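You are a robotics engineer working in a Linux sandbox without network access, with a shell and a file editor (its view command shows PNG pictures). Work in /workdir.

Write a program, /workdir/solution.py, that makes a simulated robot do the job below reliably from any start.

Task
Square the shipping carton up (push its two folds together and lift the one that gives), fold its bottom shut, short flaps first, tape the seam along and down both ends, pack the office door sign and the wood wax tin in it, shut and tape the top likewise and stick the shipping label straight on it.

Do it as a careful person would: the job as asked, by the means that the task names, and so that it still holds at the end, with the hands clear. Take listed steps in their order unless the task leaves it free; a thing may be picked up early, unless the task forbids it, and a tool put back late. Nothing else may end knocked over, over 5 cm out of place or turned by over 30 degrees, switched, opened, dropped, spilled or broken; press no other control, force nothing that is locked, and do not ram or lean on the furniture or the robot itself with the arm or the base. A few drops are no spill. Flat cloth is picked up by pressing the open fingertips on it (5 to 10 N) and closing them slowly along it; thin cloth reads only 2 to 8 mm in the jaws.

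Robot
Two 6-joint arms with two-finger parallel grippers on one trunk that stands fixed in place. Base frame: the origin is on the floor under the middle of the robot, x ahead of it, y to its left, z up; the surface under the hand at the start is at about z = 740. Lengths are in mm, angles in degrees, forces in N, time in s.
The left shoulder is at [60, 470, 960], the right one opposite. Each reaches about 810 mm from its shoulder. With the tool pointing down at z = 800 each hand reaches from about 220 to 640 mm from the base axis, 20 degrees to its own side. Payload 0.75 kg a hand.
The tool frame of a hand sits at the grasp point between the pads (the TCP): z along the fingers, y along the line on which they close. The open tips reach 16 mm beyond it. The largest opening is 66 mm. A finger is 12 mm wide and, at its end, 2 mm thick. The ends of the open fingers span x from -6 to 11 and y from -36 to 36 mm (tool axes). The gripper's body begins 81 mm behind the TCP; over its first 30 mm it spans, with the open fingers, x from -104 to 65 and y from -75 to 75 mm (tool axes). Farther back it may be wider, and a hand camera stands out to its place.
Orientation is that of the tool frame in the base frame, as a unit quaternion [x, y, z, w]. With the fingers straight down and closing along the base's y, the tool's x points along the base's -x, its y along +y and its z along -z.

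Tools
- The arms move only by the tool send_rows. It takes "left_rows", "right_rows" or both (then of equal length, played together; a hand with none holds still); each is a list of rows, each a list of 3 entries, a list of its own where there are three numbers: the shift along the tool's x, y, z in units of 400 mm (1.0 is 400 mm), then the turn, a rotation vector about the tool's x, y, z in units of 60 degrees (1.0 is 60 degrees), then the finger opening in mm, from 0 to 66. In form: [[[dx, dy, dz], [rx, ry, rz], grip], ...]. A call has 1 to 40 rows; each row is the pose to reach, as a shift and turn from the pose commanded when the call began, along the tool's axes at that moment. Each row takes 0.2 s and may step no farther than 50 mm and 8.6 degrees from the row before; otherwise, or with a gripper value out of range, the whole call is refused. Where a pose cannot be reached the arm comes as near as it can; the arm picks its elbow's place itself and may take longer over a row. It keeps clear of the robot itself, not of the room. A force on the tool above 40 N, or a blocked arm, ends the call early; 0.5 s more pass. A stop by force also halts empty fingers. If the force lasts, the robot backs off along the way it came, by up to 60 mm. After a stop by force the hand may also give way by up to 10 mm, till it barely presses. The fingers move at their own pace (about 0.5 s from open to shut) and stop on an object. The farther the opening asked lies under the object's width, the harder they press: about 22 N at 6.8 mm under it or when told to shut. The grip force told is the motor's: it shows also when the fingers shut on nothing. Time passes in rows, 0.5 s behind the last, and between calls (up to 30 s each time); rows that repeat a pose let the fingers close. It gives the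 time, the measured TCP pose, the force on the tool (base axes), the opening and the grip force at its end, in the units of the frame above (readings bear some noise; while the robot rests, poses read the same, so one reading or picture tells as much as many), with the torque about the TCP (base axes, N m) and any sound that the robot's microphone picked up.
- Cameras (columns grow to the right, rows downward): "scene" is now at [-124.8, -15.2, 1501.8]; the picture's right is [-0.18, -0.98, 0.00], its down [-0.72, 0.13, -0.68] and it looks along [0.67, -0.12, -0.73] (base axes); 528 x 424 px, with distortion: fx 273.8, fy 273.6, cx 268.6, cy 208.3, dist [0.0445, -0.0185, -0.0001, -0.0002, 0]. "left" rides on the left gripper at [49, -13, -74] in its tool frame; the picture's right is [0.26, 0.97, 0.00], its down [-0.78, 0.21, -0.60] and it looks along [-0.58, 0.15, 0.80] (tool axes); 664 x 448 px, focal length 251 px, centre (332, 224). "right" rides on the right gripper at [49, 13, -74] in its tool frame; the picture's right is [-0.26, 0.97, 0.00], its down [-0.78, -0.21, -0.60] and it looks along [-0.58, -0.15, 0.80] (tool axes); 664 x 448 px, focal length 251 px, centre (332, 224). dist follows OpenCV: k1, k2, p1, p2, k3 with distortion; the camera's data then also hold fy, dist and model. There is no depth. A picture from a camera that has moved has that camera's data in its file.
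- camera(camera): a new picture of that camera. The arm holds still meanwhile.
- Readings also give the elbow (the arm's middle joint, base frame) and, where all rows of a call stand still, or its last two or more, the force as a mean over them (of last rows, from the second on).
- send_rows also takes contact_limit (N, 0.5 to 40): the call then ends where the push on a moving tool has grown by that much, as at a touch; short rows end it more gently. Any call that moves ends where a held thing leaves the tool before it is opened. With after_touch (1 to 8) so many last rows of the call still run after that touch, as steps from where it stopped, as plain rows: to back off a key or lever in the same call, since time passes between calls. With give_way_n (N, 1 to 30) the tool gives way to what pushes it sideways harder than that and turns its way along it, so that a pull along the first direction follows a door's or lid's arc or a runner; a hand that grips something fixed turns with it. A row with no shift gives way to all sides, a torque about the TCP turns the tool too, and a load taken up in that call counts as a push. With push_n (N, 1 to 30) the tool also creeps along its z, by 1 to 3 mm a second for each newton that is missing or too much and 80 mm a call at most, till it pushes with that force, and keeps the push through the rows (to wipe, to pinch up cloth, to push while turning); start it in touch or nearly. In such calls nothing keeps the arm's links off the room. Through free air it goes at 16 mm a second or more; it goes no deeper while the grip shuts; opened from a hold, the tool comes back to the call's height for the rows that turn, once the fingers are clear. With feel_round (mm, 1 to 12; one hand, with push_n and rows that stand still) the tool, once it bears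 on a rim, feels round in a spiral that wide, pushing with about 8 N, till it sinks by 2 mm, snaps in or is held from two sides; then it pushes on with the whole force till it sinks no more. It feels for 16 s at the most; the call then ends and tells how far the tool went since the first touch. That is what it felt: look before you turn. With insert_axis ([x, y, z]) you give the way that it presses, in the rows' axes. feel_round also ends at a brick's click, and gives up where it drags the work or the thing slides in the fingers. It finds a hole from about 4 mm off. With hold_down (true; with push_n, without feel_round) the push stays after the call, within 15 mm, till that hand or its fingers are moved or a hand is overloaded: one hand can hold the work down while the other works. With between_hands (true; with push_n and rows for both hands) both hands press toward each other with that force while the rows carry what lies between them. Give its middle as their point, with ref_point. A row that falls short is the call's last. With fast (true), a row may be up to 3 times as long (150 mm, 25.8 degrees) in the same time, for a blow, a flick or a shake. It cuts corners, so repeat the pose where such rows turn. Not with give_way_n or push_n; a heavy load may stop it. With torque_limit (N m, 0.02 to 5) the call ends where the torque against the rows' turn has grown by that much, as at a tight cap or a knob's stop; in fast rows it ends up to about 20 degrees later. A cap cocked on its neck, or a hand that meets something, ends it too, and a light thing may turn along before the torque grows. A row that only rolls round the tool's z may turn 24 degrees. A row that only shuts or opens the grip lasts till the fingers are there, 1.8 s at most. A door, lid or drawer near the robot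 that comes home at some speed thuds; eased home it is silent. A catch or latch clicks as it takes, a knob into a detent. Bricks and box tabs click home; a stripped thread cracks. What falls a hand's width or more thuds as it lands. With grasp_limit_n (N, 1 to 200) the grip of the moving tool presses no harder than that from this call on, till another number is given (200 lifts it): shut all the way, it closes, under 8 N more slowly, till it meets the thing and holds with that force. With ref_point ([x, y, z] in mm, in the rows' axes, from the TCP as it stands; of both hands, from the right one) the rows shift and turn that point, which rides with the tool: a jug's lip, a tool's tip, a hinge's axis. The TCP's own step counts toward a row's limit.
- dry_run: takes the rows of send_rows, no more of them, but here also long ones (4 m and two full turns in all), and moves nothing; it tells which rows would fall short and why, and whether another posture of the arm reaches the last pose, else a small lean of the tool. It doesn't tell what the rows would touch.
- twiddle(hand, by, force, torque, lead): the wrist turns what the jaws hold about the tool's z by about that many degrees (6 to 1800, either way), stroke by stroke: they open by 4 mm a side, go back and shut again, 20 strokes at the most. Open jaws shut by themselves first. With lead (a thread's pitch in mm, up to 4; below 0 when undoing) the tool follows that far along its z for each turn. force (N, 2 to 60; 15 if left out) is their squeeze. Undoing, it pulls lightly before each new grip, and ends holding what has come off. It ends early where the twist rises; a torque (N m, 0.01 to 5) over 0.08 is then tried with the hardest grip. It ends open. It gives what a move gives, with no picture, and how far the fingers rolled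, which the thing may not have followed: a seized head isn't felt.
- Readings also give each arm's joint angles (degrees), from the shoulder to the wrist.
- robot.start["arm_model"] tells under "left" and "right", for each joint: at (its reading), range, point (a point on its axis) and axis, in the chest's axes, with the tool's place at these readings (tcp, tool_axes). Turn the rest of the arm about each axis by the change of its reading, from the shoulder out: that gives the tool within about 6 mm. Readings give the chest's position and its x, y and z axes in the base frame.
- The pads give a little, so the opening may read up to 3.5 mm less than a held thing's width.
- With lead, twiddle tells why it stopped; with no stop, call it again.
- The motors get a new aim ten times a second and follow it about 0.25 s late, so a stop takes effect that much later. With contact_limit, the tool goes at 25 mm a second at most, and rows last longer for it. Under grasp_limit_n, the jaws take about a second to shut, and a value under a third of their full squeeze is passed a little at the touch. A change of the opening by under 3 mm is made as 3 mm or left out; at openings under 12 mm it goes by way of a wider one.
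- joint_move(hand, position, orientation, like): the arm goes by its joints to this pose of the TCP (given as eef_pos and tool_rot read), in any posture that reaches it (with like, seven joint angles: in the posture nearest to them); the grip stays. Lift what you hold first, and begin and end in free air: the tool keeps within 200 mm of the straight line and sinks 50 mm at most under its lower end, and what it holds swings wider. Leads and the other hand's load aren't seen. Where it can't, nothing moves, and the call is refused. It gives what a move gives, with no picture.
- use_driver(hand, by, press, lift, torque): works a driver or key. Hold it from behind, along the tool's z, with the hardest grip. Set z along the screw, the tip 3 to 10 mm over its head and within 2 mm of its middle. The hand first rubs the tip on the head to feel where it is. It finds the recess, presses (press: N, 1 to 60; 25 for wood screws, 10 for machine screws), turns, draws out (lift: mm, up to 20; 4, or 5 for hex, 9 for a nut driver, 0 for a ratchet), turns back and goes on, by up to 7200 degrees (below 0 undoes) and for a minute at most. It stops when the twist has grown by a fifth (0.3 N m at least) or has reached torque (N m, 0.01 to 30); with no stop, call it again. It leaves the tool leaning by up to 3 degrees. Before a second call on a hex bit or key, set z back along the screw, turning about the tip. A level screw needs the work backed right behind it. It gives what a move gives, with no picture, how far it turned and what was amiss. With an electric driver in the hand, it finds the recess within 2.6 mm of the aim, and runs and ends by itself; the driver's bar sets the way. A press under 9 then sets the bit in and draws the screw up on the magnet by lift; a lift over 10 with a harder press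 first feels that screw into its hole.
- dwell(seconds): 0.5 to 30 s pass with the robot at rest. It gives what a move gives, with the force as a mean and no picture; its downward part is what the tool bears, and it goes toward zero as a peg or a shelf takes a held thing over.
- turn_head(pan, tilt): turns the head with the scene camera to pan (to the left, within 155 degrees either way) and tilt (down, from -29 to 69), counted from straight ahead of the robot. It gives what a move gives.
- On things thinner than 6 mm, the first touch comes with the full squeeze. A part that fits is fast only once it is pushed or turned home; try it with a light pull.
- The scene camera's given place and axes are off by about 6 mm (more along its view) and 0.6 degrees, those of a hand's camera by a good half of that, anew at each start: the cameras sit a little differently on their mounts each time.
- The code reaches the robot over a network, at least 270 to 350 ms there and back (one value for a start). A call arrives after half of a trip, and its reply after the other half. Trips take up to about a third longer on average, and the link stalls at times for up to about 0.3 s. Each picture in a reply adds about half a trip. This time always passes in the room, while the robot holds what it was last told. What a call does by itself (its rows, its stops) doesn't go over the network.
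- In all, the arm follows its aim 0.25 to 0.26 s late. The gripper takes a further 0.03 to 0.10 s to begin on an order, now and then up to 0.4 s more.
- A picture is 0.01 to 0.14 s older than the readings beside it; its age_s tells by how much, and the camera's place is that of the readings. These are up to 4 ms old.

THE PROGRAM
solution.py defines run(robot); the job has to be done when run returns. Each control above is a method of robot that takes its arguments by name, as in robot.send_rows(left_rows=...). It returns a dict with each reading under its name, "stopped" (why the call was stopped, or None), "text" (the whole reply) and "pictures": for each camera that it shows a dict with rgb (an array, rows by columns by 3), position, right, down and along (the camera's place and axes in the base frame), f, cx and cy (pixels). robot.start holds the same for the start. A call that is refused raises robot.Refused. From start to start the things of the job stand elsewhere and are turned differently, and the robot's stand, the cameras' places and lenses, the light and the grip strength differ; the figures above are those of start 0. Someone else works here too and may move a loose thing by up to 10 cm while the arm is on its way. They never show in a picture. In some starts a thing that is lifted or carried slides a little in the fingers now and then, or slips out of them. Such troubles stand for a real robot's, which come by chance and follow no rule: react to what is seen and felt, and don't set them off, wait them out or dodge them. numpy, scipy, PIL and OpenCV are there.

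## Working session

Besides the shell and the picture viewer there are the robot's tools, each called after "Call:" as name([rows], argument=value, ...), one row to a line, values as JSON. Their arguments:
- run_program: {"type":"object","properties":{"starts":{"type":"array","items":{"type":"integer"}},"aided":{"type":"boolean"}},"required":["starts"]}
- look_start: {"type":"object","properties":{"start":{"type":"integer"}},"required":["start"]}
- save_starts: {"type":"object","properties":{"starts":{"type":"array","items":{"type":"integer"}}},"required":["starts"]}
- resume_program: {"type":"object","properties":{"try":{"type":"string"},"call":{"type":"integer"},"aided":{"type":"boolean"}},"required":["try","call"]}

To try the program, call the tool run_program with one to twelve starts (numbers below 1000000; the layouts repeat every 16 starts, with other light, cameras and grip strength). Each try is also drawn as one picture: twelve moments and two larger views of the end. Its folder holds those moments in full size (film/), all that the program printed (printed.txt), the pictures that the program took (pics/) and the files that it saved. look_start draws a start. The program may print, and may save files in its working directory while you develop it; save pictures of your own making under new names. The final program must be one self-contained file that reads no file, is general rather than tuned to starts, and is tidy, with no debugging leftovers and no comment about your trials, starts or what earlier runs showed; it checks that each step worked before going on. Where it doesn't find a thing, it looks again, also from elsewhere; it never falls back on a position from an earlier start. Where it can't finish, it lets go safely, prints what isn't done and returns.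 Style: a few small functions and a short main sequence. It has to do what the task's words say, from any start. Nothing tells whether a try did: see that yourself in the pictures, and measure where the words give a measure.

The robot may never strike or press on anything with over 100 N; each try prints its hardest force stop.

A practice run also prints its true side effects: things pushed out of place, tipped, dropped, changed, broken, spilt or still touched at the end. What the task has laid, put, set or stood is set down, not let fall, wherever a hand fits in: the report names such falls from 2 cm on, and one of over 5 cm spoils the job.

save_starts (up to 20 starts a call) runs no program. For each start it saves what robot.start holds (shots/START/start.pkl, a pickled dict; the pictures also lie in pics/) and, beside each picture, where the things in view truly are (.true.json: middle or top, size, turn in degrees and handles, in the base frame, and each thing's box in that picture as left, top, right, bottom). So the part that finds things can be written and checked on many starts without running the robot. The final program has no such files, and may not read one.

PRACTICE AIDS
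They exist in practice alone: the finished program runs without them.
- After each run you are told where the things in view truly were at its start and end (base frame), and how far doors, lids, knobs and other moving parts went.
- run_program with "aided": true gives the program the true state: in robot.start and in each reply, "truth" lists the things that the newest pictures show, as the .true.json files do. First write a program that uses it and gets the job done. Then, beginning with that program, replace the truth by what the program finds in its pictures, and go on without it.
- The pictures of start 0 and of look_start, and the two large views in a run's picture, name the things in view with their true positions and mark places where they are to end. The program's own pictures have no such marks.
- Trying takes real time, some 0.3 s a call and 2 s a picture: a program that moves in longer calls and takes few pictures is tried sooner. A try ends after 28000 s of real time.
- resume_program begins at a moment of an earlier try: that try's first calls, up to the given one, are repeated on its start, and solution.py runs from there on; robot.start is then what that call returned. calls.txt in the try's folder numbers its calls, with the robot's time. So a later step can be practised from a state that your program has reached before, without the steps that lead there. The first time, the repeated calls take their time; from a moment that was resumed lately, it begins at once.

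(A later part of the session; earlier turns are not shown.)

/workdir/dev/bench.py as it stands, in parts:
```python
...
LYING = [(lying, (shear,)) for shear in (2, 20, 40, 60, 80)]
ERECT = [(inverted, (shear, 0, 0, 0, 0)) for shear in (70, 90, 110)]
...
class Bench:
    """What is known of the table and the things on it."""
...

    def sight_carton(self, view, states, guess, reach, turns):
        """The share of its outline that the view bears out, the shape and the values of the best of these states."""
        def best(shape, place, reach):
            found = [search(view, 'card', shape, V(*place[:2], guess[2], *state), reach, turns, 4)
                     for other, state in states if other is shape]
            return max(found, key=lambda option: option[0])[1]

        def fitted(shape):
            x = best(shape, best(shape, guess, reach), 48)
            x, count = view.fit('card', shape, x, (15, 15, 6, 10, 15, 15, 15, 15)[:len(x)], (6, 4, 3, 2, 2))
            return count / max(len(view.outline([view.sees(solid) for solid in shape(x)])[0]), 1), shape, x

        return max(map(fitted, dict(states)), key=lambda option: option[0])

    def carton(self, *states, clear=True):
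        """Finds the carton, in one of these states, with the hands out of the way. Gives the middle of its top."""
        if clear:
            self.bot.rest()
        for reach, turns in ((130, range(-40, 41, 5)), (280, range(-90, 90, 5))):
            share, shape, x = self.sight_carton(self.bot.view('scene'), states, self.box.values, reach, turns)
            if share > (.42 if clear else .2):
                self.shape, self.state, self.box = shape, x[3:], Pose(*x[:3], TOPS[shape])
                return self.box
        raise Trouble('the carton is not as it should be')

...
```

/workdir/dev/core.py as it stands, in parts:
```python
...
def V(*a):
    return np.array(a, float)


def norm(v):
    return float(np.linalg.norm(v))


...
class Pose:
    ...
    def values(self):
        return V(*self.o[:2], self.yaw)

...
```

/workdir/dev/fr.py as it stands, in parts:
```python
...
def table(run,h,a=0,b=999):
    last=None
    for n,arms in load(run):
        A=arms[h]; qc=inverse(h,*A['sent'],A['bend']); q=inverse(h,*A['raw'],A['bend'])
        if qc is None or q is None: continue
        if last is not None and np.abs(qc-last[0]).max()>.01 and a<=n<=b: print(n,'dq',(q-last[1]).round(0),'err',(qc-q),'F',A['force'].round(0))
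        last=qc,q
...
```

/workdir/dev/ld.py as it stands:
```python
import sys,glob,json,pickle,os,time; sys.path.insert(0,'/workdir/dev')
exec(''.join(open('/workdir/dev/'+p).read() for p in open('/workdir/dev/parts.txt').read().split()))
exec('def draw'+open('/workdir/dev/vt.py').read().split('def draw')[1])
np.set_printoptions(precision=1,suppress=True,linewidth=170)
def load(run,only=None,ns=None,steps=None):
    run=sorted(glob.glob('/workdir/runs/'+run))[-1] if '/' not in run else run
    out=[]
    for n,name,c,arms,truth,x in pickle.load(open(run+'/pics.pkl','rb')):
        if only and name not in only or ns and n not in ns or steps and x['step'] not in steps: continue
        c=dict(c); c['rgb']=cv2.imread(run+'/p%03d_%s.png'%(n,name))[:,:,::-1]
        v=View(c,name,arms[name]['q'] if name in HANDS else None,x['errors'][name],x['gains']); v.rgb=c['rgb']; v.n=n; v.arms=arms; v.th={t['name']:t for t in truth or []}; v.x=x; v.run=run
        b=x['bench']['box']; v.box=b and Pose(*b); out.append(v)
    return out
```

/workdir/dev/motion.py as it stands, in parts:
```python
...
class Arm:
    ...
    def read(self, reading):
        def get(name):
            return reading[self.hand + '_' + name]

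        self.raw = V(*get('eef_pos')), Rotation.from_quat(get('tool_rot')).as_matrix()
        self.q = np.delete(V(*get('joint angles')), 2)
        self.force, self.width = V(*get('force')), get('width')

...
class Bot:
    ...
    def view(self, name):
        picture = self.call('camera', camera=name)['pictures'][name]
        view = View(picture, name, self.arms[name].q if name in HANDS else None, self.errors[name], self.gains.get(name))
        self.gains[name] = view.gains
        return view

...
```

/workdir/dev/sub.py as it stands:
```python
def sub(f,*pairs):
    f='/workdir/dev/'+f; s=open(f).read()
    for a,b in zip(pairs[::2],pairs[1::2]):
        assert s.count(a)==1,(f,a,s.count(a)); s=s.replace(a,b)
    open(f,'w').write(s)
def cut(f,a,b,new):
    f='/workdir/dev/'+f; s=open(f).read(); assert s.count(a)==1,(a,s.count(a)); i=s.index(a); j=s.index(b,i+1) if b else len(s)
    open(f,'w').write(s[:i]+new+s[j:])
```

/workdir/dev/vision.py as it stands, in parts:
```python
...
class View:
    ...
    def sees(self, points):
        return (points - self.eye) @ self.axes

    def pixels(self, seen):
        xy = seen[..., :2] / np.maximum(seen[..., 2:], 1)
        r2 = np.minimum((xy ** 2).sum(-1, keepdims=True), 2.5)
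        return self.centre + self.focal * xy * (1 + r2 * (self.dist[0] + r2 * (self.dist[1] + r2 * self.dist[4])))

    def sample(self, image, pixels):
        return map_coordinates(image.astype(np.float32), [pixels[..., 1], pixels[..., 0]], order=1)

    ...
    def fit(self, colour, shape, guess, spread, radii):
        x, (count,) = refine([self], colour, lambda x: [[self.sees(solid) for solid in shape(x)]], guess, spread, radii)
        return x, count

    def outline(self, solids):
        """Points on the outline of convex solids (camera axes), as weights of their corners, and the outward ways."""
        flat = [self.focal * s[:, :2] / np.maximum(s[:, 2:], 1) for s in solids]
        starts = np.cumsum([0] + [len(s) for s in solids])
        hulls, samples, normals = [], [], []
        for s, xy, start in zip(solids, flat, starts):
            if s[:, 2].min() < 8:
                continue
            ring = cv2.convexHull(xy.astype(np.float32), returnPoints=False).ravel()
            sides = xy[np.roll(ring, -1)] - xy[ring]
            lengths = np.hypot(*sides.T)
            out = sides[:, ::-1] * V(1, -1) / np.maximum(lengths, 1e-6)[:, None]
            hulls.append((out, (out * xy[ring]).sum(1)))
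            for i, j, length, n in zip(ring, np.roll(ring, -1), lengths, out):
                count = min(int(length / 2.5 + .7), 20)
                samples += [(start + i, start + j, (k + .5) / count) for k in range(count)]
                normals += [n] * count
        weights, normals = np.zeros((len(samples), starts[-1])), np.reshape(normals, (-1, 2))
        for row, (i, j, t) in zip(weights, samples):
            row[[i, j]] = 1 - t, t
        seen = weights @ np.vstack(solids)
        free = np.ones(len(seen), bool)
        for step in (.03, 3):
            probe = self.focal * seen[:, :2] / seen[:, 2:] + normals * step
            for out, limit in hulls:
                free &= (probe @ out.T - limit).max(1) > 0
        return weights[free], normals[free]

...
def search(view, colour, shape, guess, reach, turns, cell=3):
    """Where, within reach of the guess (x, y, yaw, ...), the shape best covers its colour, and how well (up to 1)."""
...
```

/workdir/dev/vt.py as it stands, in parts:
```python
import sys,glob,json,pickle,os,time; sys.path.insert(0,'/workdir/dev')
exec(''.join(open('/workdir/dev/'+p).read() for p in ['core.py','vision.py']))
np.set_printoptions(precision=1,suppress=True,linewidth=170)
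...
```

```bash
cd /workdir/dev; cat > e.py <<'E'
from sub import sub,cut
sub('vision.py','''    def outline(self, solids):
''','''    def bears_out(self, colour, solids):
        """The share of the solids' outline, as far as it can be judged, that has their colour within and not beyond."""
        _, inside, outside = self.colours[colour]
        seen = [self.sees(solid) for solid in solids]
        weights, normals = self.outline(seen)
        within, beyond = (self.pixels(weights @ np.vstack(seen)) + normals * k for k in (-2, 2))
        good = self.sample(inside, within) @ self.sample(outside, beyond)
        return good / (good + np.maximum(self.sample(outside, within), self.sample(inside, beyond)).sum() + 5)

    def outline(self, solids):
''')
cut('bench.py','    def sight_carton(','    def carton(','''    def sight_carton(self, view, states, guess, reach, turns):
        """How well the view bears out the best of these states, and its shape and values."""
        def fitted(shape, state):
            x = search(view, 'card', shape, V(*guess, *state), reach, turns, 5)[1]
            x = search(view, 'card', shape, x, 40, range(-10, 11, 5))[1]
            x = view.fit('card', shape, x, (15, 15, 6, 10, 15, 15, 15, 15)[:len(x)], (6, 4, 3, 2, 2))[0]
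            return view.bears_out('card', shape(x)), shape, x

        return max((fitted(*state) for state in states), key=lambda option: option[0])

''')
E
python3 e.py; cat > t1.py <<'E'
from ld import *
import re
b=Bench(None)
for run in sorted(glob.glob('/workdir/runs/06[46]*'))[int(sys.argv[1])::2]:
    log=open(run+'/log.txt').read()
    ms=[(int(m.group(1)),m.group(2)) for m in re.finditer(r'#(\d+) pic scene\n(?:   MOVED.*\n)*   CARTON (.*)',log)]
    seen=set()
    for v in load(run,ns=[n for n,_ in ms],steps=[3,4]):
        c=v.th.get('shipping carton'); key=c and tuple((V(*c['centre'])/25).round())
        if key in seen: continue
        seen.add(key); t0=time.time(); o=[]
        for states in (LYING,ERECT):
            m,shape,x=b.sight_carton(v,states,v.box.values,130,range(-40,41,5))
            o.append('%s %.2f %s'%(shape.__name__[:3],m,x[:4].round().astype(int)))
        print(run[-11:],v.n,' | '.join(o),c and (c.get('tilt'),c.get('yaw')),'%.1fs'%(time.time()-t0))
E
python3 t1.py 0 > /tmp/a & python3 t1.py 1 > /tmp/b; wait; cat /tmp/a /tmp/b | sed 's/  */ /g; s/_start/_/' | awk '{print}' | cut -c1-100 | awk 'NR%2==0' | head -40; cat /tmp/a /tmp/b | sed 's/\[[^]]*\]//g' | awk '{a=$4;b=$7; print (a>b?a:b), (a>b?b:a)}' | sort -n | head -8 | tr '\n' ';';  cat /tmp/a /tmp/b | sed 's/\[[^]]*\]//g' | awk '{a=$4;b=$7; print (a>b?b:a), (a>b?a:b)}' | sort -rn | head -5 | tr '\n' ';'
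```

```text
/064_0 255 lyi 0.90 [324 -89 -71 73] | inv 0.54 [ 280 -105 -73 92] (0, -71.0) 1.0s
/064_0 283 lyi 0.33 [ 434 -108 -24 2] | inv 0.84 [335 -90 -39 88] (90, 141.0) 1.1s
064_13 92 lyi 0.78 [445 -97 -74 3] | inv 0.12 [ 372 -130 -86 68] (0, -73.0) 1.1s
064_13 124 lyi 0.36 [ 547 -110 -109 87] | inv 0.63 [426 -84 -39 72] (90, 142.0) 0.8s
/064_2 80 lyi 0.96 [ 360 -154 -75 2] | inv 0.40 [ 235 -164 -75 92] (0, -75.0) 0.9s
/064_2 106 lyi 0.86 [ 309 -256 -87 67] | inv 0.43 [ 270 -258 -88 92] (0, -87.0) 1.1s
/064_6 92 lyi 0.57 [ 402 -179 -93 4] | inv 0.00 [ 712 -268 -153 70] (0, -92.0) 0.9s
/064_6 123 lyi 0.34 [ 480 -68 -111 77] | inv 0.73 [402 -90 -41 73] (90, 139.0) 1.0s
/064_6 148 lyi 0.36 [ 488 -111 -21 82] | inv 0.73 [397 -94 -40 88] (90, 140.0) 1.1s
/066_0 151 lyi 0.87 [307 -54 -90 85] | inv 0.51 [269 -69 -90 90] (0, -90.0) 1.0s
/066_0 191 lyi 0.31 [434 -89 -22 1] | inv 0.82 [343 -80 -41 75] (90, 140.0) 1.0s
066_13 94 lyi 0.95 [477 -88 -89 2] | inv 0.59 [ 293 -113 -89 89] (0, -89.0) 0.9s
066_13 131 lyi 0.51 [ 422 -127 -83 87] | inv 0.45 [ 364 -116 -113 118] (0, -83.0) 0.9s
066_13 162 lyi 0.32 [ 502 -108 -21 82] | inv 0.64 [407 -91 -39 87] (90, 141.0) 0.9s
/066_2 89 lyi 0.94 [ 336 -192 -83 2] | inv 0.47 [ 202 -195 -83 91] (0, -83.0) 1.0s
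/066_2 381 lyi 0.30 [ 473 -110 -22 78] | inv 0.78 [355 -87 -41 77] (90, 140.0) 1.0s
064_10 85 lyi 0.85 [ 506 -147 -128 2] | inv 0.21 [ 448 -134 -125 113] None 0.9s
064_10 218 lyi 0.33 [ 455 -76 -112 78] | inv 0.79 [366 -90 -41 73] (90, 139.0) 2.0s
064_15 78 lyi 0.95 [ 338 -138 -80 2] | inv 0.43 [ 210 -153 -79 91] (0, -80.0) 1.2s
064_15 216 lyi 0.93 [ 331 -110 -82 73] | inv 0.53 [ 278 -117 -85 94] (0, -82.0) 0.8s
064_15 244 lyi 0.34 [ 430 -105 -24 79] | inv 0.88 [337 -89 -39 88] (90, 141.0) 0.9s
/064_3 93 lyi 0.82 [ 337 -113 -87 4] | inv 0.00 [ 665 -116 -131 70] (0, -87.0) 1.1s
/064_3 125 lyi 0.33 [ 461 -80 -113 76] | inv 0.72 [375 -95 -43 74] (90, 138.0) 1.1s
/064_8 83 lyi 0.84 [405 -91 -72 2] | inv 0.42 [ 265 -122 -72 90] (0, -72.0) 1.0s
/064_8 97 lyi 0.67 [364 -85 -86 3] | inv 0.48 [ 222 -135 -134 52] (0, -85.0) 0.9s
066_10 199 lyi 0.65 [383 -88 -97 82] | inv 0.51 [ 315 -91 -125 117] (0, -97.0) 0.9s
066_10 229 lyi 0.39 [ 451 -106 -23 85] | inv 0.82 [359 -89 -39 89] (90, 140.0) 1.0s
066_15 85 lyi 0.94 [ 324 -120 -83 2] | inv 0.49 [ 198 -144 -82 90] (0, -83.0) 1.0s
066_15 141 lyi 0.96 [329 -61 -82 2] | inv 0.51 [201 -84 -80 90] (0, -81.0) 1.0s
066_15 184 lyi 0.34 [ 495 -139 -24 80] | inv 0.82 [ 355 -106 -42 76] (90, 138.0) 0.9s
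/066_8 83 lyi 0.83 [405 -91 -72 2] | inv 0.41 [ 261 -122 -72 91] (0, -72.0) 0.9s
/066_8 298 lyi 0.70 [352 -90 -78 3] | inv 0.44 [ 211 -133 -135 60] (0, -78.0) 1.0s
0.51 0.45;0.53 0.29;0.56 0.21;0.57 0.00;0.59 0.31;0.62 0.33;0.63 0.36;0.64 0.32;0.66 0.84;0.65 0.86;0.65 0.66;0.61 0.70;0.59 0.95;
```

```bash
cd /workdir/dev; cat /tmp/a /tmp/b | sed 's/  */ /g' | awk '{s=$0; gsub(/\[[^]]*\]/,"",s); split(s,f," "); if ((f[4]-f[7])^2<.03) print}'; cat > t1.py <<'E'
from ld import *
import re
b=Bench(None)
def cover(v,solids):
    mask=np.zeros(v.table.shape,np.uint8)
    for s in solids: cv2.fillConvexPoly(mask,cv2.convexHull((v.pixels(v.sees(s))*8).round().astype(np.int32)),1,shift=3)
    n=(v.colours['card'][1]&(mask>0)).sum(); return 2*n-mask.sum(),n/mask.sum()
def fitted(view,shape,state,guess,reach,turns):
    x = search(view, 'card', shape, V(*guess, *state), reach, turns, 5)[1]
    x = search(view, 'card', shape, x, 40, range(-10, 11, 5))[1]
    x = view.fit('card', shape, x, (15, 15, 6, 10, 15, 15, 15, 15)[:len(x)], (6, 4, 3, 2, 2))[0]
    return *cover(view,shape(x)),view.bears_out('card', shape(x)), shape, x
for run in sorted(glob.glob('/workdir/runs/06[46]*'))[int(sys.argv[1])::2]:
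    log=open(run+'/log.txt').read()
    ms=[(int(m.group(1)),m.group(2)) for m in re.finditer(r'#(\d+) pic scene\n(?:   MOVED.*\n)*   CARTON (.*)',log)]
    seen=set()
    for v in load(run,ns=[n for n,_ in ms],steps=[3,4]):
        c=v.th.get('shipping carton'); key=c and tuple((V(*c['centre'])/25).round())
        if key in seen: continue
        seen.add(key); o=sorted((fitted(v,*s,v.box.values,130,range(-40,41,5)) for s in LYING+ERECT),key=lambda o:-o[0])
        w=next(k for k in o if k[3]!=o[0][3] or abs(k[4][3]-o[0][4][3])>15 or norm(k[4][:2]-o[0][4][:2])>20)
        print('%.2f'%(w[0]/o[0][0]),run[-11:],v.n,*['%s %.2f %.2f %s |'%(k[3].__name__[:3],k[1],k[2],k[4][:4].round().astype(int)) for k in (o[0],w)],c and (c.get('tilt'),c.get('yaw')))
E
python3 t1.py 0 > /tmp/a & python3 t1.py 1 > /tmp/b; wait; cat /tmp/a /tmp/b | sed 's/  */ /g; s/_start/_/' | sort -rn | head -12;  cat /tmp/a /tmp/b | awk '{print $5}' | sort -n | head -5 | tr '\n' ' '; cat /tmp/a /tmp/b | awk '{print $6}' | sort -n | head -5 | tr '\n' ' '
```

```text
066_start13 103 lyi 0.70 [416 -88 -85 4] | inv 0.61 [ 259 -109 -83 92] (0, -84.0) 0.9s
066_start13 131 lyi 0.51 [ 422 -127 -83 87] | inv 0.45 [ 364 -116 -113 118] (0, -83.0) 0.9s
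/064_start8 90 lyi 0.66 [368 -85 -86 3] | inv 0.65 [ 233 -100 -83 89] (0, -86.0) 1.1s
066_start10 199 lyi 0.65 [383 -88 -97 82] | inv 0.51 [ 315 -91 -125 117] (0, -97.0) 0.9s
1.00 064_13 111 lyi 0.98 0.53 [ 462 -178 -72 77] | inv 0.93 0.29 [ 433 -179 -95 112] | (0, -72.0)
0.98 064_10 204 lyi 0.94 0.83 [ 333 -138 -71 72] | inv 0.93 0.40 [ 291 -150 -82 101] | (0, -71.0)
0.98 /064_6 92 lyi 0.98 0.57 [ 402 -179 -93 4] | lyi 0.92 0.18 [ 389 -197 -156 42] | (0, -92.0)
0.97 /064_3 112 lyi 0.94 0.82 [ 327 -176 -72 71] | inv 0.93 0.47 [ 285 -187 -85 103] | (0, -73.0)
0.97 /064_2 106 lyi 0.88 0.86 [ 310 -255 -88 66] | lyi 0.97 0.39 [ 352 -251 -88 8] | (0, -87.0)
0.96 066_15 169 lyi 0.96 0.84 [335 -78 -82 86] | inv 0.93 0.66 [288 -84 -85 94] | (0, -81.0)
0.96 066_13 147 inv 0.96 0.59 [ 418 -105 -41 79] | inv 0.93 0.45 [ 441 -117 -34 99] | (90, 139.0)
0.96 066_13 131 lyi 0.98 0.51 [ 422 -127 -83 87] | inv 0.93 0.45 [ 364 -116 -113 118] | (0, -83.0)
0.96 066_10 199 lyi 0.95 0.65 [383 -88 -97 82] | inv 0.91 0.36 [330 -94 -95 92] | (0, -97.0)
0.96 /066_2 367 lyi 0.95 0.86 [ 341 -223 -91 84] | inv 0.92 0.62 [ 298 -220 -100 100] | (0, -91.0)
0.96 /064_0 255 lyi 0.94 0.90 [324 -89 -71 73] | inv 0.93 0.54 [ 280 -105 -73 92] | (0, -71.0)
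0.94 064_15 216 lyi 0.95 0.93 [ 331 -110 -82 72] | inv 0.92 0.53 [ 278 -117 -85 94] | (0, -82.0)
0.85 0.87 0.88 0.93 0.94 0.42 0.46 0.51 0.53 0.57 
```

```bash
cd /workdir/dev; cat > e.py <<'E'
from sub import sub,cut
cut('vision.py','    def bears_out(','    def outline(','''    def bears_out(self, colour, solids):
        """The share of the solids' outline that has their colour within and another beyond."""
        contrast, inside, _ = self.colours[colour]
        seen = [self.sees(solid) for solid in solids]
        weights, normals = self.outline(seen)
        within, beyond = (self.pixels(weights @ np.vstack(seen)) + normals * k for k in (-2, 2))
        falls = self.sample(contrast / (self.light + 20), within) / 2 > self.sample(contrast / (self.light + 20), beyond)
        return self.sample(inside, within) @ falls / (len(falls) + 1)

''')
E
python3 e.py; sed -i 's/return \*cover(view,shape(x)),view.bears_out(.card., shape(x)), shape, x/q=view.bears_out("card", shape(x)); return q,q,q,shape,x/' t1.py; python3 t1.py 0 > /tmp/a & python3 t1.py 1 > /tmp/b; wait; cat /tmp/a /tmp/b | sed 's/  */ /g; s/_start/_/' | sort -rn | head -8;  cat /tmp/a /tmp/b | awk '{print $5}' | sort -n | head -8 | tr '\n' ' '
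```

```text
0.83 066_10 199 lyi 0.64 0.64 [383 -88 -97 82] | inv 0.53 0.53 [ 315 -91 -125 117] | (0, -97.0)
0.83 /066_0 160 lyi 0.66 0.66 [ 479 48 -168 30] | lyi 0.55 0.55 [ 481 54 -168 -1] | (0, -77.0)
0.82 066_15 169 lyi 0.85 0.85 [335 -78 -82 86] | inv 0.70 0.70 [288 -84 -85 94] | (0, -81.0)
0.77 /066_2 367 lyi 0.81 0.81 [ 341 -223 -91 84] | inv 0.62 0.62 [ 298 -220 -100 100] | (0, -91.0)
0.76 /064_2 106 lyi 0.68 0.68 [ 310 -255 -88 66] | lyi 0.52 0.52 [ 352 -251 -88 8] | (0, -87.0)
0.74 066_13 131 lyi 0.83 0.83 [ 422 -127 -83 87] | inv 0.62 0.62 [ 372 -131 -86 95] | (0, -83.0)
0.70 066_13 147 inv 0.82 0.82 [ 417 -104 -41 78] | inv 0.57 0.57 [ 441 -117 -34 99] | (90, 139.0)
0.70 /064_6 132 inv 0.86 0.86 [444 -17 -5 67] | inv 0.61 0.61 [467 -25 -4 112] | (90, 175.0)
0.64 0.65 0.66 0.68 0.70 0.71 0.80 0.80 
```

```bash
cd /workdir; ls; ls dev; wc -l dev/*.py; cat dev/core.py dev/motion.py
```

```text
dev
pics
runs
shots
solution.py
start0
bench.py
c1.py
c2.py
c3.py
c4.py
c5.py
c6.py
c7.py
cal.py
cal2.py
core.py
dbg.py
e.py
e1.py
e2.py
e3.py
e4.py
e5.py
e6.py
e7.py
e8.py
edges.json
fake.py
fk.sh
fr.py
fr2.py
fr3.py
fr4.py
fr5.py
g1.py
job.py
l.sh
lay.py
layouts.json
ld.py
lib0.py
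lib1.py
log.sh
m1.py
m2.py
m3.py
mk.py
mont.py
motion.py
off.py
old
ov.py
p.sh
parts.txt
s.sh
show.py
sub.py
t.sh
t1.py
t2.py
t3.py
v.sh
vision.py
vt.py
   181 dev/bench.py
    23 dev/c1.py
    26 dev/c2.py
    22 dev/c3.py
    22 dev/c4.py
    26 dev/c5.py
    24 dev/c6.py
    23 dev/c7.py
    60 dev/cal.py
    32 dev/cal2.py
   185 dev/core.py
   124 dev/dbg.py
    11 dev/e.py
    17 dev/e1.py
    20 dev/e2.py
    20 dev/e3.py
    16 dev/e4.py
    33 dev/e5.py
    20 dev/e6.py
    13 dev/e7.py
    18 dev/e8.py
    69 dev/fake.py
    15 dev/fr.py
    25 dev/fr2.py
    13 dev/fr3.py
    10 dev/fr4.py
    26 dev/fr5.py
    19 dev/g1.py
   627 dev/job.py
    28 dev/lay.py
    13 dev/ld.py
    38 dev/lib0.py
   135 dev/lib1.py
    18 dev/m1.py
     9 dev/m2.py
    17 dev/m3.py
    12 dev/mk.py
    13 dev/mont.py
   215 dev/motion.py
     3 dev/off.py
    22 dev/ov.py
    23 dev/show.py
     8 dev/sub.py
    22 dev/t1.py
     8 dev/t2.py
    12 dev/t3.py
   287 dev/vision.py
    23 dev/vt.py
  2626 total
import cv2
import numpy as np
from scipy.ndimage import gaussian_filter1d, map_coordinates
from scipy.spatial.transform import Rotation

HANDS = ('left', 'right')
X, Y, Z = np.eye(3)
TABLE = 740.0
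TIP = 16.0


class Trouble(Exception):
    """A step did not work."""


def check(condition, complaint):
    if not condition:
        raise Trouble(complaint)


# ---------------------------------------------------------------- geometry

def V(*a):
    return np.array(a, float)


def norm(v):
    return float(np.linalg.norm(v))


def unit(v):
    return np.asarray(v, float) / norm(v)


def cos(deg):
    return np.cos(np.radians(deg))


def sin(deg):
    return np.sin(np.radians(deg))


def wrap(deg, period=360):
    return (deg + period / 2) % period - period / 2


def heading(v):
    return float(np.degrees(np.arctan2(v[1], v[0])))


def bearing(deg):
    return V(cos(deg), sin(deg), 0)


def turn_by(vec):
    return cv2.Rodrigues(np.radians(np.asarray(vec, float)))[0]


def turn_of(R):
    return np.degrees(Rotation.from_matrix(R).as_rotvec())


def rot(axis, deg):
    return turn_by(unit(axis) * deg)


def frame(z, y):
    """Tool axes with the fingers along z, closing as nearly along y as can be."""
    z = unit(z)
    y = unit(y - z * (y @ z))
    return np.column_stack([np.cross(y, z), y, z])


class Pose:
    """A place with level axes: u at the heading yaw, v to its left, z up."""

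    def __init__(self, x, y, yaw, z=TABLE):
        self.o, self.yaw = V(x, y, z), float(yaw)
        self.u, self.v = bearing(yaw), bearing(yaw + 90)

    def __call__(self, u, v=0.0, z=0.0):
        return self.o + self.u * u + self.v * v + Z * z

    @property
    def values(self):
        return V(*self.o[:2], self.yaw)

    def at(self, z):
        return Pose(*self.values, z)

    def raised(self, by):
        return self.at(self.o[2] + by)

    def toward(self, other, t):
        x, y, z = self.o + (other.o - self.o) * t
        return Pose(x, y, self.yaw + (other.yaw - self.yaw) * t, z)

    def near(self, other, mm, degrees):
        return norm((self.o - other.o)[:2]) < mm and abs(wrap(self.yaw - other.yaw, 180)) < degrees

    def local(self, points):
        return (np.asarray(points) - self.o) @ np.column_stack([self.u, self.v, Z])

    def outline(self, u0, u1, v0, v1):
        corners = [self(u0, v0), self(u1, v0), self(u1, v1), self(u0, v1), self(u0, v0)]
        return np.vstack([np.linspace(a, b, int(norm(b - a) / 15) + 2) for a, b in zip(corners, corners[1:])])

    def gap(self, points, u0, u1, v0, v1):
        """Distance of the nearest point from a rectangle; negative inside."""
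        u, v = self.local(points).T[:2]
        du, dv = np.maximum(u0 - u, u - u1), np.maximum(v0 - v, v - v1)
        return float((np.hypot(np.maximum(du, 0), np.maximum(dv, 0)) + np.minimum(np.maximum(du, dv), 0)).min())


# ---------------------------------------------------------------- arm model

SHOULDER = {'left': V(60, 470, 960), 'right': V(60, -470, 960)}
MIRROR = {'left': -1, 'right': 1}
FLANGE = frame(X, Y)
REACH = 602.0
STIFFNESS = V(1.5, 4.5, 3.5, 1.0, 2.5, 0.2)
LOW, HIGH = V(-170, -100, 20, -172, -102, -172), V(170, 68.5, 170, 172, 123, 172)


def links(hand, q):
    """Elbow, wrist, TCP and tool axes at the joint angles q."""
    s = MIRROR[hand]
    waist = rot(Z, s * q[0])
    elbow = SHOULDER[hand] + waist @ rot(Y, q[1]) @ V(60, 0, 300)
    R = waist @ rot(Y, q[1] + q[2] - 90)
    wrist = elbow + 300 * R[:, 0]
    R = R @ rot(X, s * q[3]) @ rot(Y, q[4]) @ rot(X, s * q[5])
    return elbow, wrist, wrist + 200 * R[:, 0], R @ FLANGE


def forward(hand, q):
    return links(hand, q)[2:]


def inverse(hand, p, R, bend):
    """Joint angles for a tool pose, with the wrist bent down (bend 1) or up (-1); beyond reach, for the nearest."""
    s, w = MIRROR[hand], p - 200 * R[:, 2] - SHOULDER[hand]
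    d, upper, kink = np.clip(norm(w), 50, REACH), np.hypot(60, 300), np.arctan2(60, 300)
    q0 = heading(w)
    q1 = np.degrees(np.arctan2(norm(w[:2]), w[2]) - np.arccos((upper ** 2 + d * d - 9e4) / (2 * upper * d)) - kink)
    q2 = 180 - np.degrees(np.arccos((upper ** 2 + 9e4 - d * d) / (600 * upper)) - kink)
    M = (rot(Z, q0) @ rot(Y, q1 + q2 - 90)).T @ R @ FLANGE.T
    a, b, c = np.degrees([np.arctan2(bend * M[1, 0], -bend * M[2, 0]), np.arccos(np.clip(M[0, 0], -1, 1)),
                          np.arctan2(bend * M[0, 1], bend * M[0, 2])])
    return V(s * q0, q1, q2, s * a, bend * b, s * c)


def spare_reach(hand, p, R):
    return REACH - norm(p - 200 * R[:, 2] - SHOULDER[hand])


def ease(hand, poses):
    """How far (degrees, or twice as many mm) a path stays from the arm's limits and from a straight wrist."""
    least, last = 99.0, None
    for p, R, *_ in poses:
        q = inverse(hand, p, R, 1)
        if last is not None and np.abs(q - last).max() > 170:
            return -50
        least, last = min(least, spare_reach(hand, p, R) / 2, (q - LOW).min(), (HIGH - q).min(), q[4] - 8), q
    return least


def loaded(hand, p, R, *loads):
    """The pose to command so that the soft arm stands at (p, R) while it exerts these (force, point) loads."""
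    q, torque = inverse(hand, p, R, 1), np.zeros(6)
    p, R = forward(hand, q)
    for k, nudge in enumerate(np.eye(6) * .1):
        p2, R2 = forward(hand, q + nudge)
        torque[k] = sum(force @ (p2 + R2 @ R.T @ (point - p) - point) for force, point in loads) / np.radians(100)
    return forward(hand, q + torque / STIFFNESS)


def reaching(hand, point, R, grip=None, ahead=TIP, force=None):
    """The waypoint with the fingertips at the point, exerting that force. Far out, the hand leans to its shoulder."""
    for _ in range(30):
        if spare_reach(hand, point - ahead * R[:, 2], R) > 14:
            break
        R = rot(np.cross(R[:, 2], point - SHOULDER[hand]), 1) @ R
    p = point - ahead * R[:, 2]
    return (p, R, grip) if force is None else (*loaded(hand, p, R, (force, point)), grip)


# ---------------------------------------------------------------- motion

REST = {'left': (V(240, 430, 1070), rot(Y, -20) @ frame(-Z, Y)), 'right': (V(230, -490, 1070), rot(Y, -20) @ frame(-Z, Y))}


class Arm:
    """One arm. Poses are true ones: the calibrated errors are taken out on the way to the motors."""

    def __init__(self, hand, reading):
        self.hand = hand
        self.offsets, self.base, self.trim = np.zeros(6), np.zeros(3), np.zeros(6)
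        self.read(reading)
        self.adopt(self.raw)
        self.lost = True
        self.grip = float(np.clip(self.width, 0, 66))

    def read(self, reading):
        def get(name):
            return reading[self.hand + '_' + name]

        self.raw = V(*get('eef_pos')), Rotation.from_quat(get('tool_rot')).as_matrix()
        self.q = np.delete(V(*get('joint angles')), 2)
        self.force, self.width = V(*get('force')), get('width')

    @property
    def pose(self):
        p, R = forward(self.hand, self.q + self.offsets)
        return p + self.base, R

    @property
    def tip(self):
        p, R = self.pose
        return p + TIP * R[:, 2]

    def shifted(self, p, R, sign):
        """The pose with the joint offsets added or taken off. The wrist's fades out where its way is uncertain."""
        q = inverse(self.hand, p, R, 1 if self.q[4] > 0 else -1)
        return forward(self.hand, q + sign * self.offsets * V(1, 1, 1, 1, min(1, abs(q[4]) / 15), 1))

    def command(self, p, R):
        return self.shifted(p + self.trim[:3] - self.base, turn_by(self.trim[3:]) @ R, -1)

    def adopt(self, sent):
        """Takes note of a commanded pose that the robot has set by itself."""
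        p, R = self.shifted(*sent, 1)
        self.sent, self.aim = sent, (p + self.base - self.trim[:3], turn_by(-self.trim[3:]) @ R)

    def miss(self):
        p, R = self.pose
        return np.r_[self.aim[0] - p, turn_of(self.aim[1] @ R.T)]

    def arc(self, p, R, grip=None):
        """Waypoints of a move on which the tool's point goes straight, and its axes turn as the joints find easiest."""
        q0, q1 = inverse(self.hand, *self.aim, 1), inverse(self.hand, p, R, 1)
        steps = np.linspace(0, 1, int(np.abs(q1 - q0).max() / 6) + 2)[1:]
        bowed = [forward(self.hand, q0 + (q1 - q0) * t) for t in steps]
        straight = [(self.aim[0] + (p - self.aim[0]) * t, axes) for t, (_, axes) in zip(steps, bowed)]
        if ease(self.hand, [self.aim] + straight) < min(5, ease(self.hand, [self.aim]) - 2, ease(self.hand, [(p, R)]) - 2):
            straight = [(V(*b[:2], max(b[2], s[2])), axes) for (b, axes), (s, _) in zip(bowed, straight)]
        return [(*pose, grip) for pose in straight]


def between(a, b, t):
    return a[0] + (b[0] - a[0]) * t, a[1] @ turn_by(turn_of(a[1].T @ b[1]) * t)


def paced(start, poses):
    """The start and the poses, none of them farther from the one before than a row may step."""
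    path = [start]
    for pose in poses:
        steps = max(norm(pose[0] - path[-1][0]) / 49, norm(turn_of(path[-1][1].T @ pose[1])) / 7.8)
        path.append(pose if steps < 1 else between(path[-1], pose, 1 / steps))
    return path


def row(base, pose, grip):
    return [list(base[1].T @ (pose[0] - base[0]) / 400), list(turn_of(base[1].T @ pose[1]) / 60), float(grip)]


def together(*stations):
    return {hand: [station[hand] for station in stations] for hand in HANDS}


class Bot:
    def __init__(self, robot):
        self.robot, self.heard = robot, ''
        self.arms = {hand: Arm(hand, robot.start) for hand in HANDS}
        self.left, self.right = self.arms.values()
        self.errors = {'scene': np.zeros(6), 'left': np.zeros(15), 'right': np.zeros(15)}
        self.gains = {}

    def call(self, name, **args):
        try:
            reply = getattr(self.robot, name)(**args)
        except self.robot.Refused as refusal:
            raise Trouble(str(refusal)) from None
        if 'left_eef_pos' in reply:
            for arm in self.arms.values():
                arm.read(reply)
        self.heard += reply['text'].partition('heard:')[2].partition('\n')[0]
        return reply

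    def view(self, name):
        picture = self.call('camera', camera=name)['pictures'][name]
        view = View(picture, name, self.arms[name].q if name in HANDS else None, self.errors[name], self.gains.get(name))
        self.gains[name] = view.gains
        return view

    def correct(self, errors):
        self.errors = errors
        for hand, arm in self.arms.items():
            arm.offsets, arm.base = errors[hand][6:12], errors[hand][12:]
            arm.adopt(arm.sent)

    def sample(self, paths, step, turn):
        """Cuts waypoints (place[, axes[, opening]]; None keeps one) into rows that the hands play together."""
        now = {h: (*self.arms[h].aim, self.arms[h].grip) for h in paths}
        dense = {h: [] for h in paths}
        for k in range(max(map(len, paths.values()))):
            goal = {}
            for h, path in paths.items():
                given = (*path[min(k, len(path) - 1)], None, None)
                goal[h] = tuple(old if new is None else new for old, new in zip(now[h], given))
            n = max(max(norm(goal[h][0] - now[h][0]) / step, norm(turn_of(now[h][1].T @ goal[h][1])) / turn)
                    for h in paths)
            n = max(1, int(np.ceil(n)))
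            for h in paths:
                dense[h] += [(*between(now[h], goal[h], i / n), goal[h][2]) for i in range(1, n + 1)]
            now = goal
        return dense

    def play(self, dense, options):
        """Sends one call's rows, and tells why it was stopped, if it was."""
        sent = {h: paced(self.arms[h].sent, [self.arms[h].command(p, R) for p, R, _ in d]) for h, d in dense.items()}
        rows = {h + '_rows': [row(s[0], pose, w[2]) for pose, w in zip(s[1:], dense[h])] for h, s in sent.items()}
        reply = self.call('send_rows', **rows, **options)
        stopped, short = reply['stopped'] or '', 'out of reach' in reply['text']
        for h, arm in self.arms.items():
            arm.lost = arm.lost or bool(stopped) or h in sent and (short or 'push_n' in options)
        for h, s in sent.items():
            arm = self.arms[h]
            arm.grip = dense[h][-1][2]
            if 'as far along' in stopped:
                k = int(stopped.split('row ')[1].split()[0])
                line = s[k][0] - s[k - 1][0]
                arm.adopt(between(s[k - 1], s[k], (arm.raw[0] - s[k - 1][0]) @ line / max(line @ line, 1e-6)))
            elif stopped:
                arm.adopt(arm.raw)
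            else:
                arm.sent, arm.aim = s[-1], dense[h][-1][:2]
        return stopped

    def push_on(self, step=30, turn=6.5, hold=0, **args):
        """Moves the named hands through their waypoints till something stops them, and tells what did."""
        paths = {h: args.pop(h) for h in HANDS if h in args}
        dense = self.sample({h: p if isinstance(p, list) else [p] for h, p in paths.items()}, step, turn)
        dense = {h: d + d[-1:] * hold for h, d in dense.items()}
        stopped = ''
        while not stopped and next(iter(dense.values())):
            n = min(40, len(next(iter(dense.values()))))
            for h, d in dense.items():
                n = min([n] + [k for k in range(1, n) if norm(turn_of(self.arms[h].aim[1].T @ d[k][1])) > 100])
            stopped = self.play({h: d[:n] for h, d in dense.items()}, args)
            dense = {h: d[n:] for h, d in dense.items()}
        return stopped

    def move(self, **args):
        stopped = self.push_on(**args)
        check(not stopped, stopped)

    def can_follow(self, hand, path):
        """Whether the arm can fly to these waypoints and go through them without meeting the robot's body."""
        arm = self.arms[hand]
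        rows = [row(arm.sent, arm.command(p, R), arm.grip) for p, R, *_ in (arm.arc(*path[0])[::2] + path)[-40:]]
        return 'short by' not in self.call('dry_run', **{hand + '_rows': rows})['text']

    def grip(self, hold=2, **openings):
        self.move(hold=hold, **{h: (None, None, opening) for h, opening in openings.items()})

    def fly(self, **goals):
        """Moves through free air."""
        for h in goals:
            if self.arms[h].lost or self.arms[h].q[4] < 0:
                self.resync(h)
            self.arms[h].trim = np.zeros(6)
            self.arms[h].adopt(self.arms[h].sent)
        self.move(step=38, **{h: self.arms[h].arc(*goal) for h, goal in goals.items()})

    def rest(self, *hands):
        away = [h for h in hands or HANDS if self.arms[h].lost or norm(self.arms[h].aim[0] - REST[h][0]) > 1]
        if away:
            self.fly(**{h: REST[h] for h in away})

    def settle(self, *hands, tolerance=1.5, tries=3):
        """Takes out the sag and lag of the soft joints."""
        most = V(9, 9, 9, 3, 3, 3)
        for _ in range(tries):
            off = [h for h in hands if norm(self.arms[h].miss() * V(1, 1, 1, 1.5, 1.5, 1.5)) > tolerance]
            if not off:
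                return
            for h in off:
                self.arms[h].trim += np.clip(self.arms[h].miss() * V(1, 1, 1, .7, .7, .7), -most, most)
            self.move(**{h: self.arms[h].aim for h in off})

    def resync(self, hand):
        """Makes the commanded pose a known one again, with the wrist bent down."""
        arm = self.arms[hand]
        q = np.clip(inverse(hand, *arm.raw, 1), LOW + 1, HIGH - 1)
        p, R = forward(hand, q)
        self.call('joint_move', hand=hand, position=list(p), like=list(np.insert(q, 2, 0)),
                  orientation=list(Rotation.from_matrix(R).as_quat()))
        arm.trim, arm.lost = np.zeros(6), False
        arm.adopt((p, R))
```

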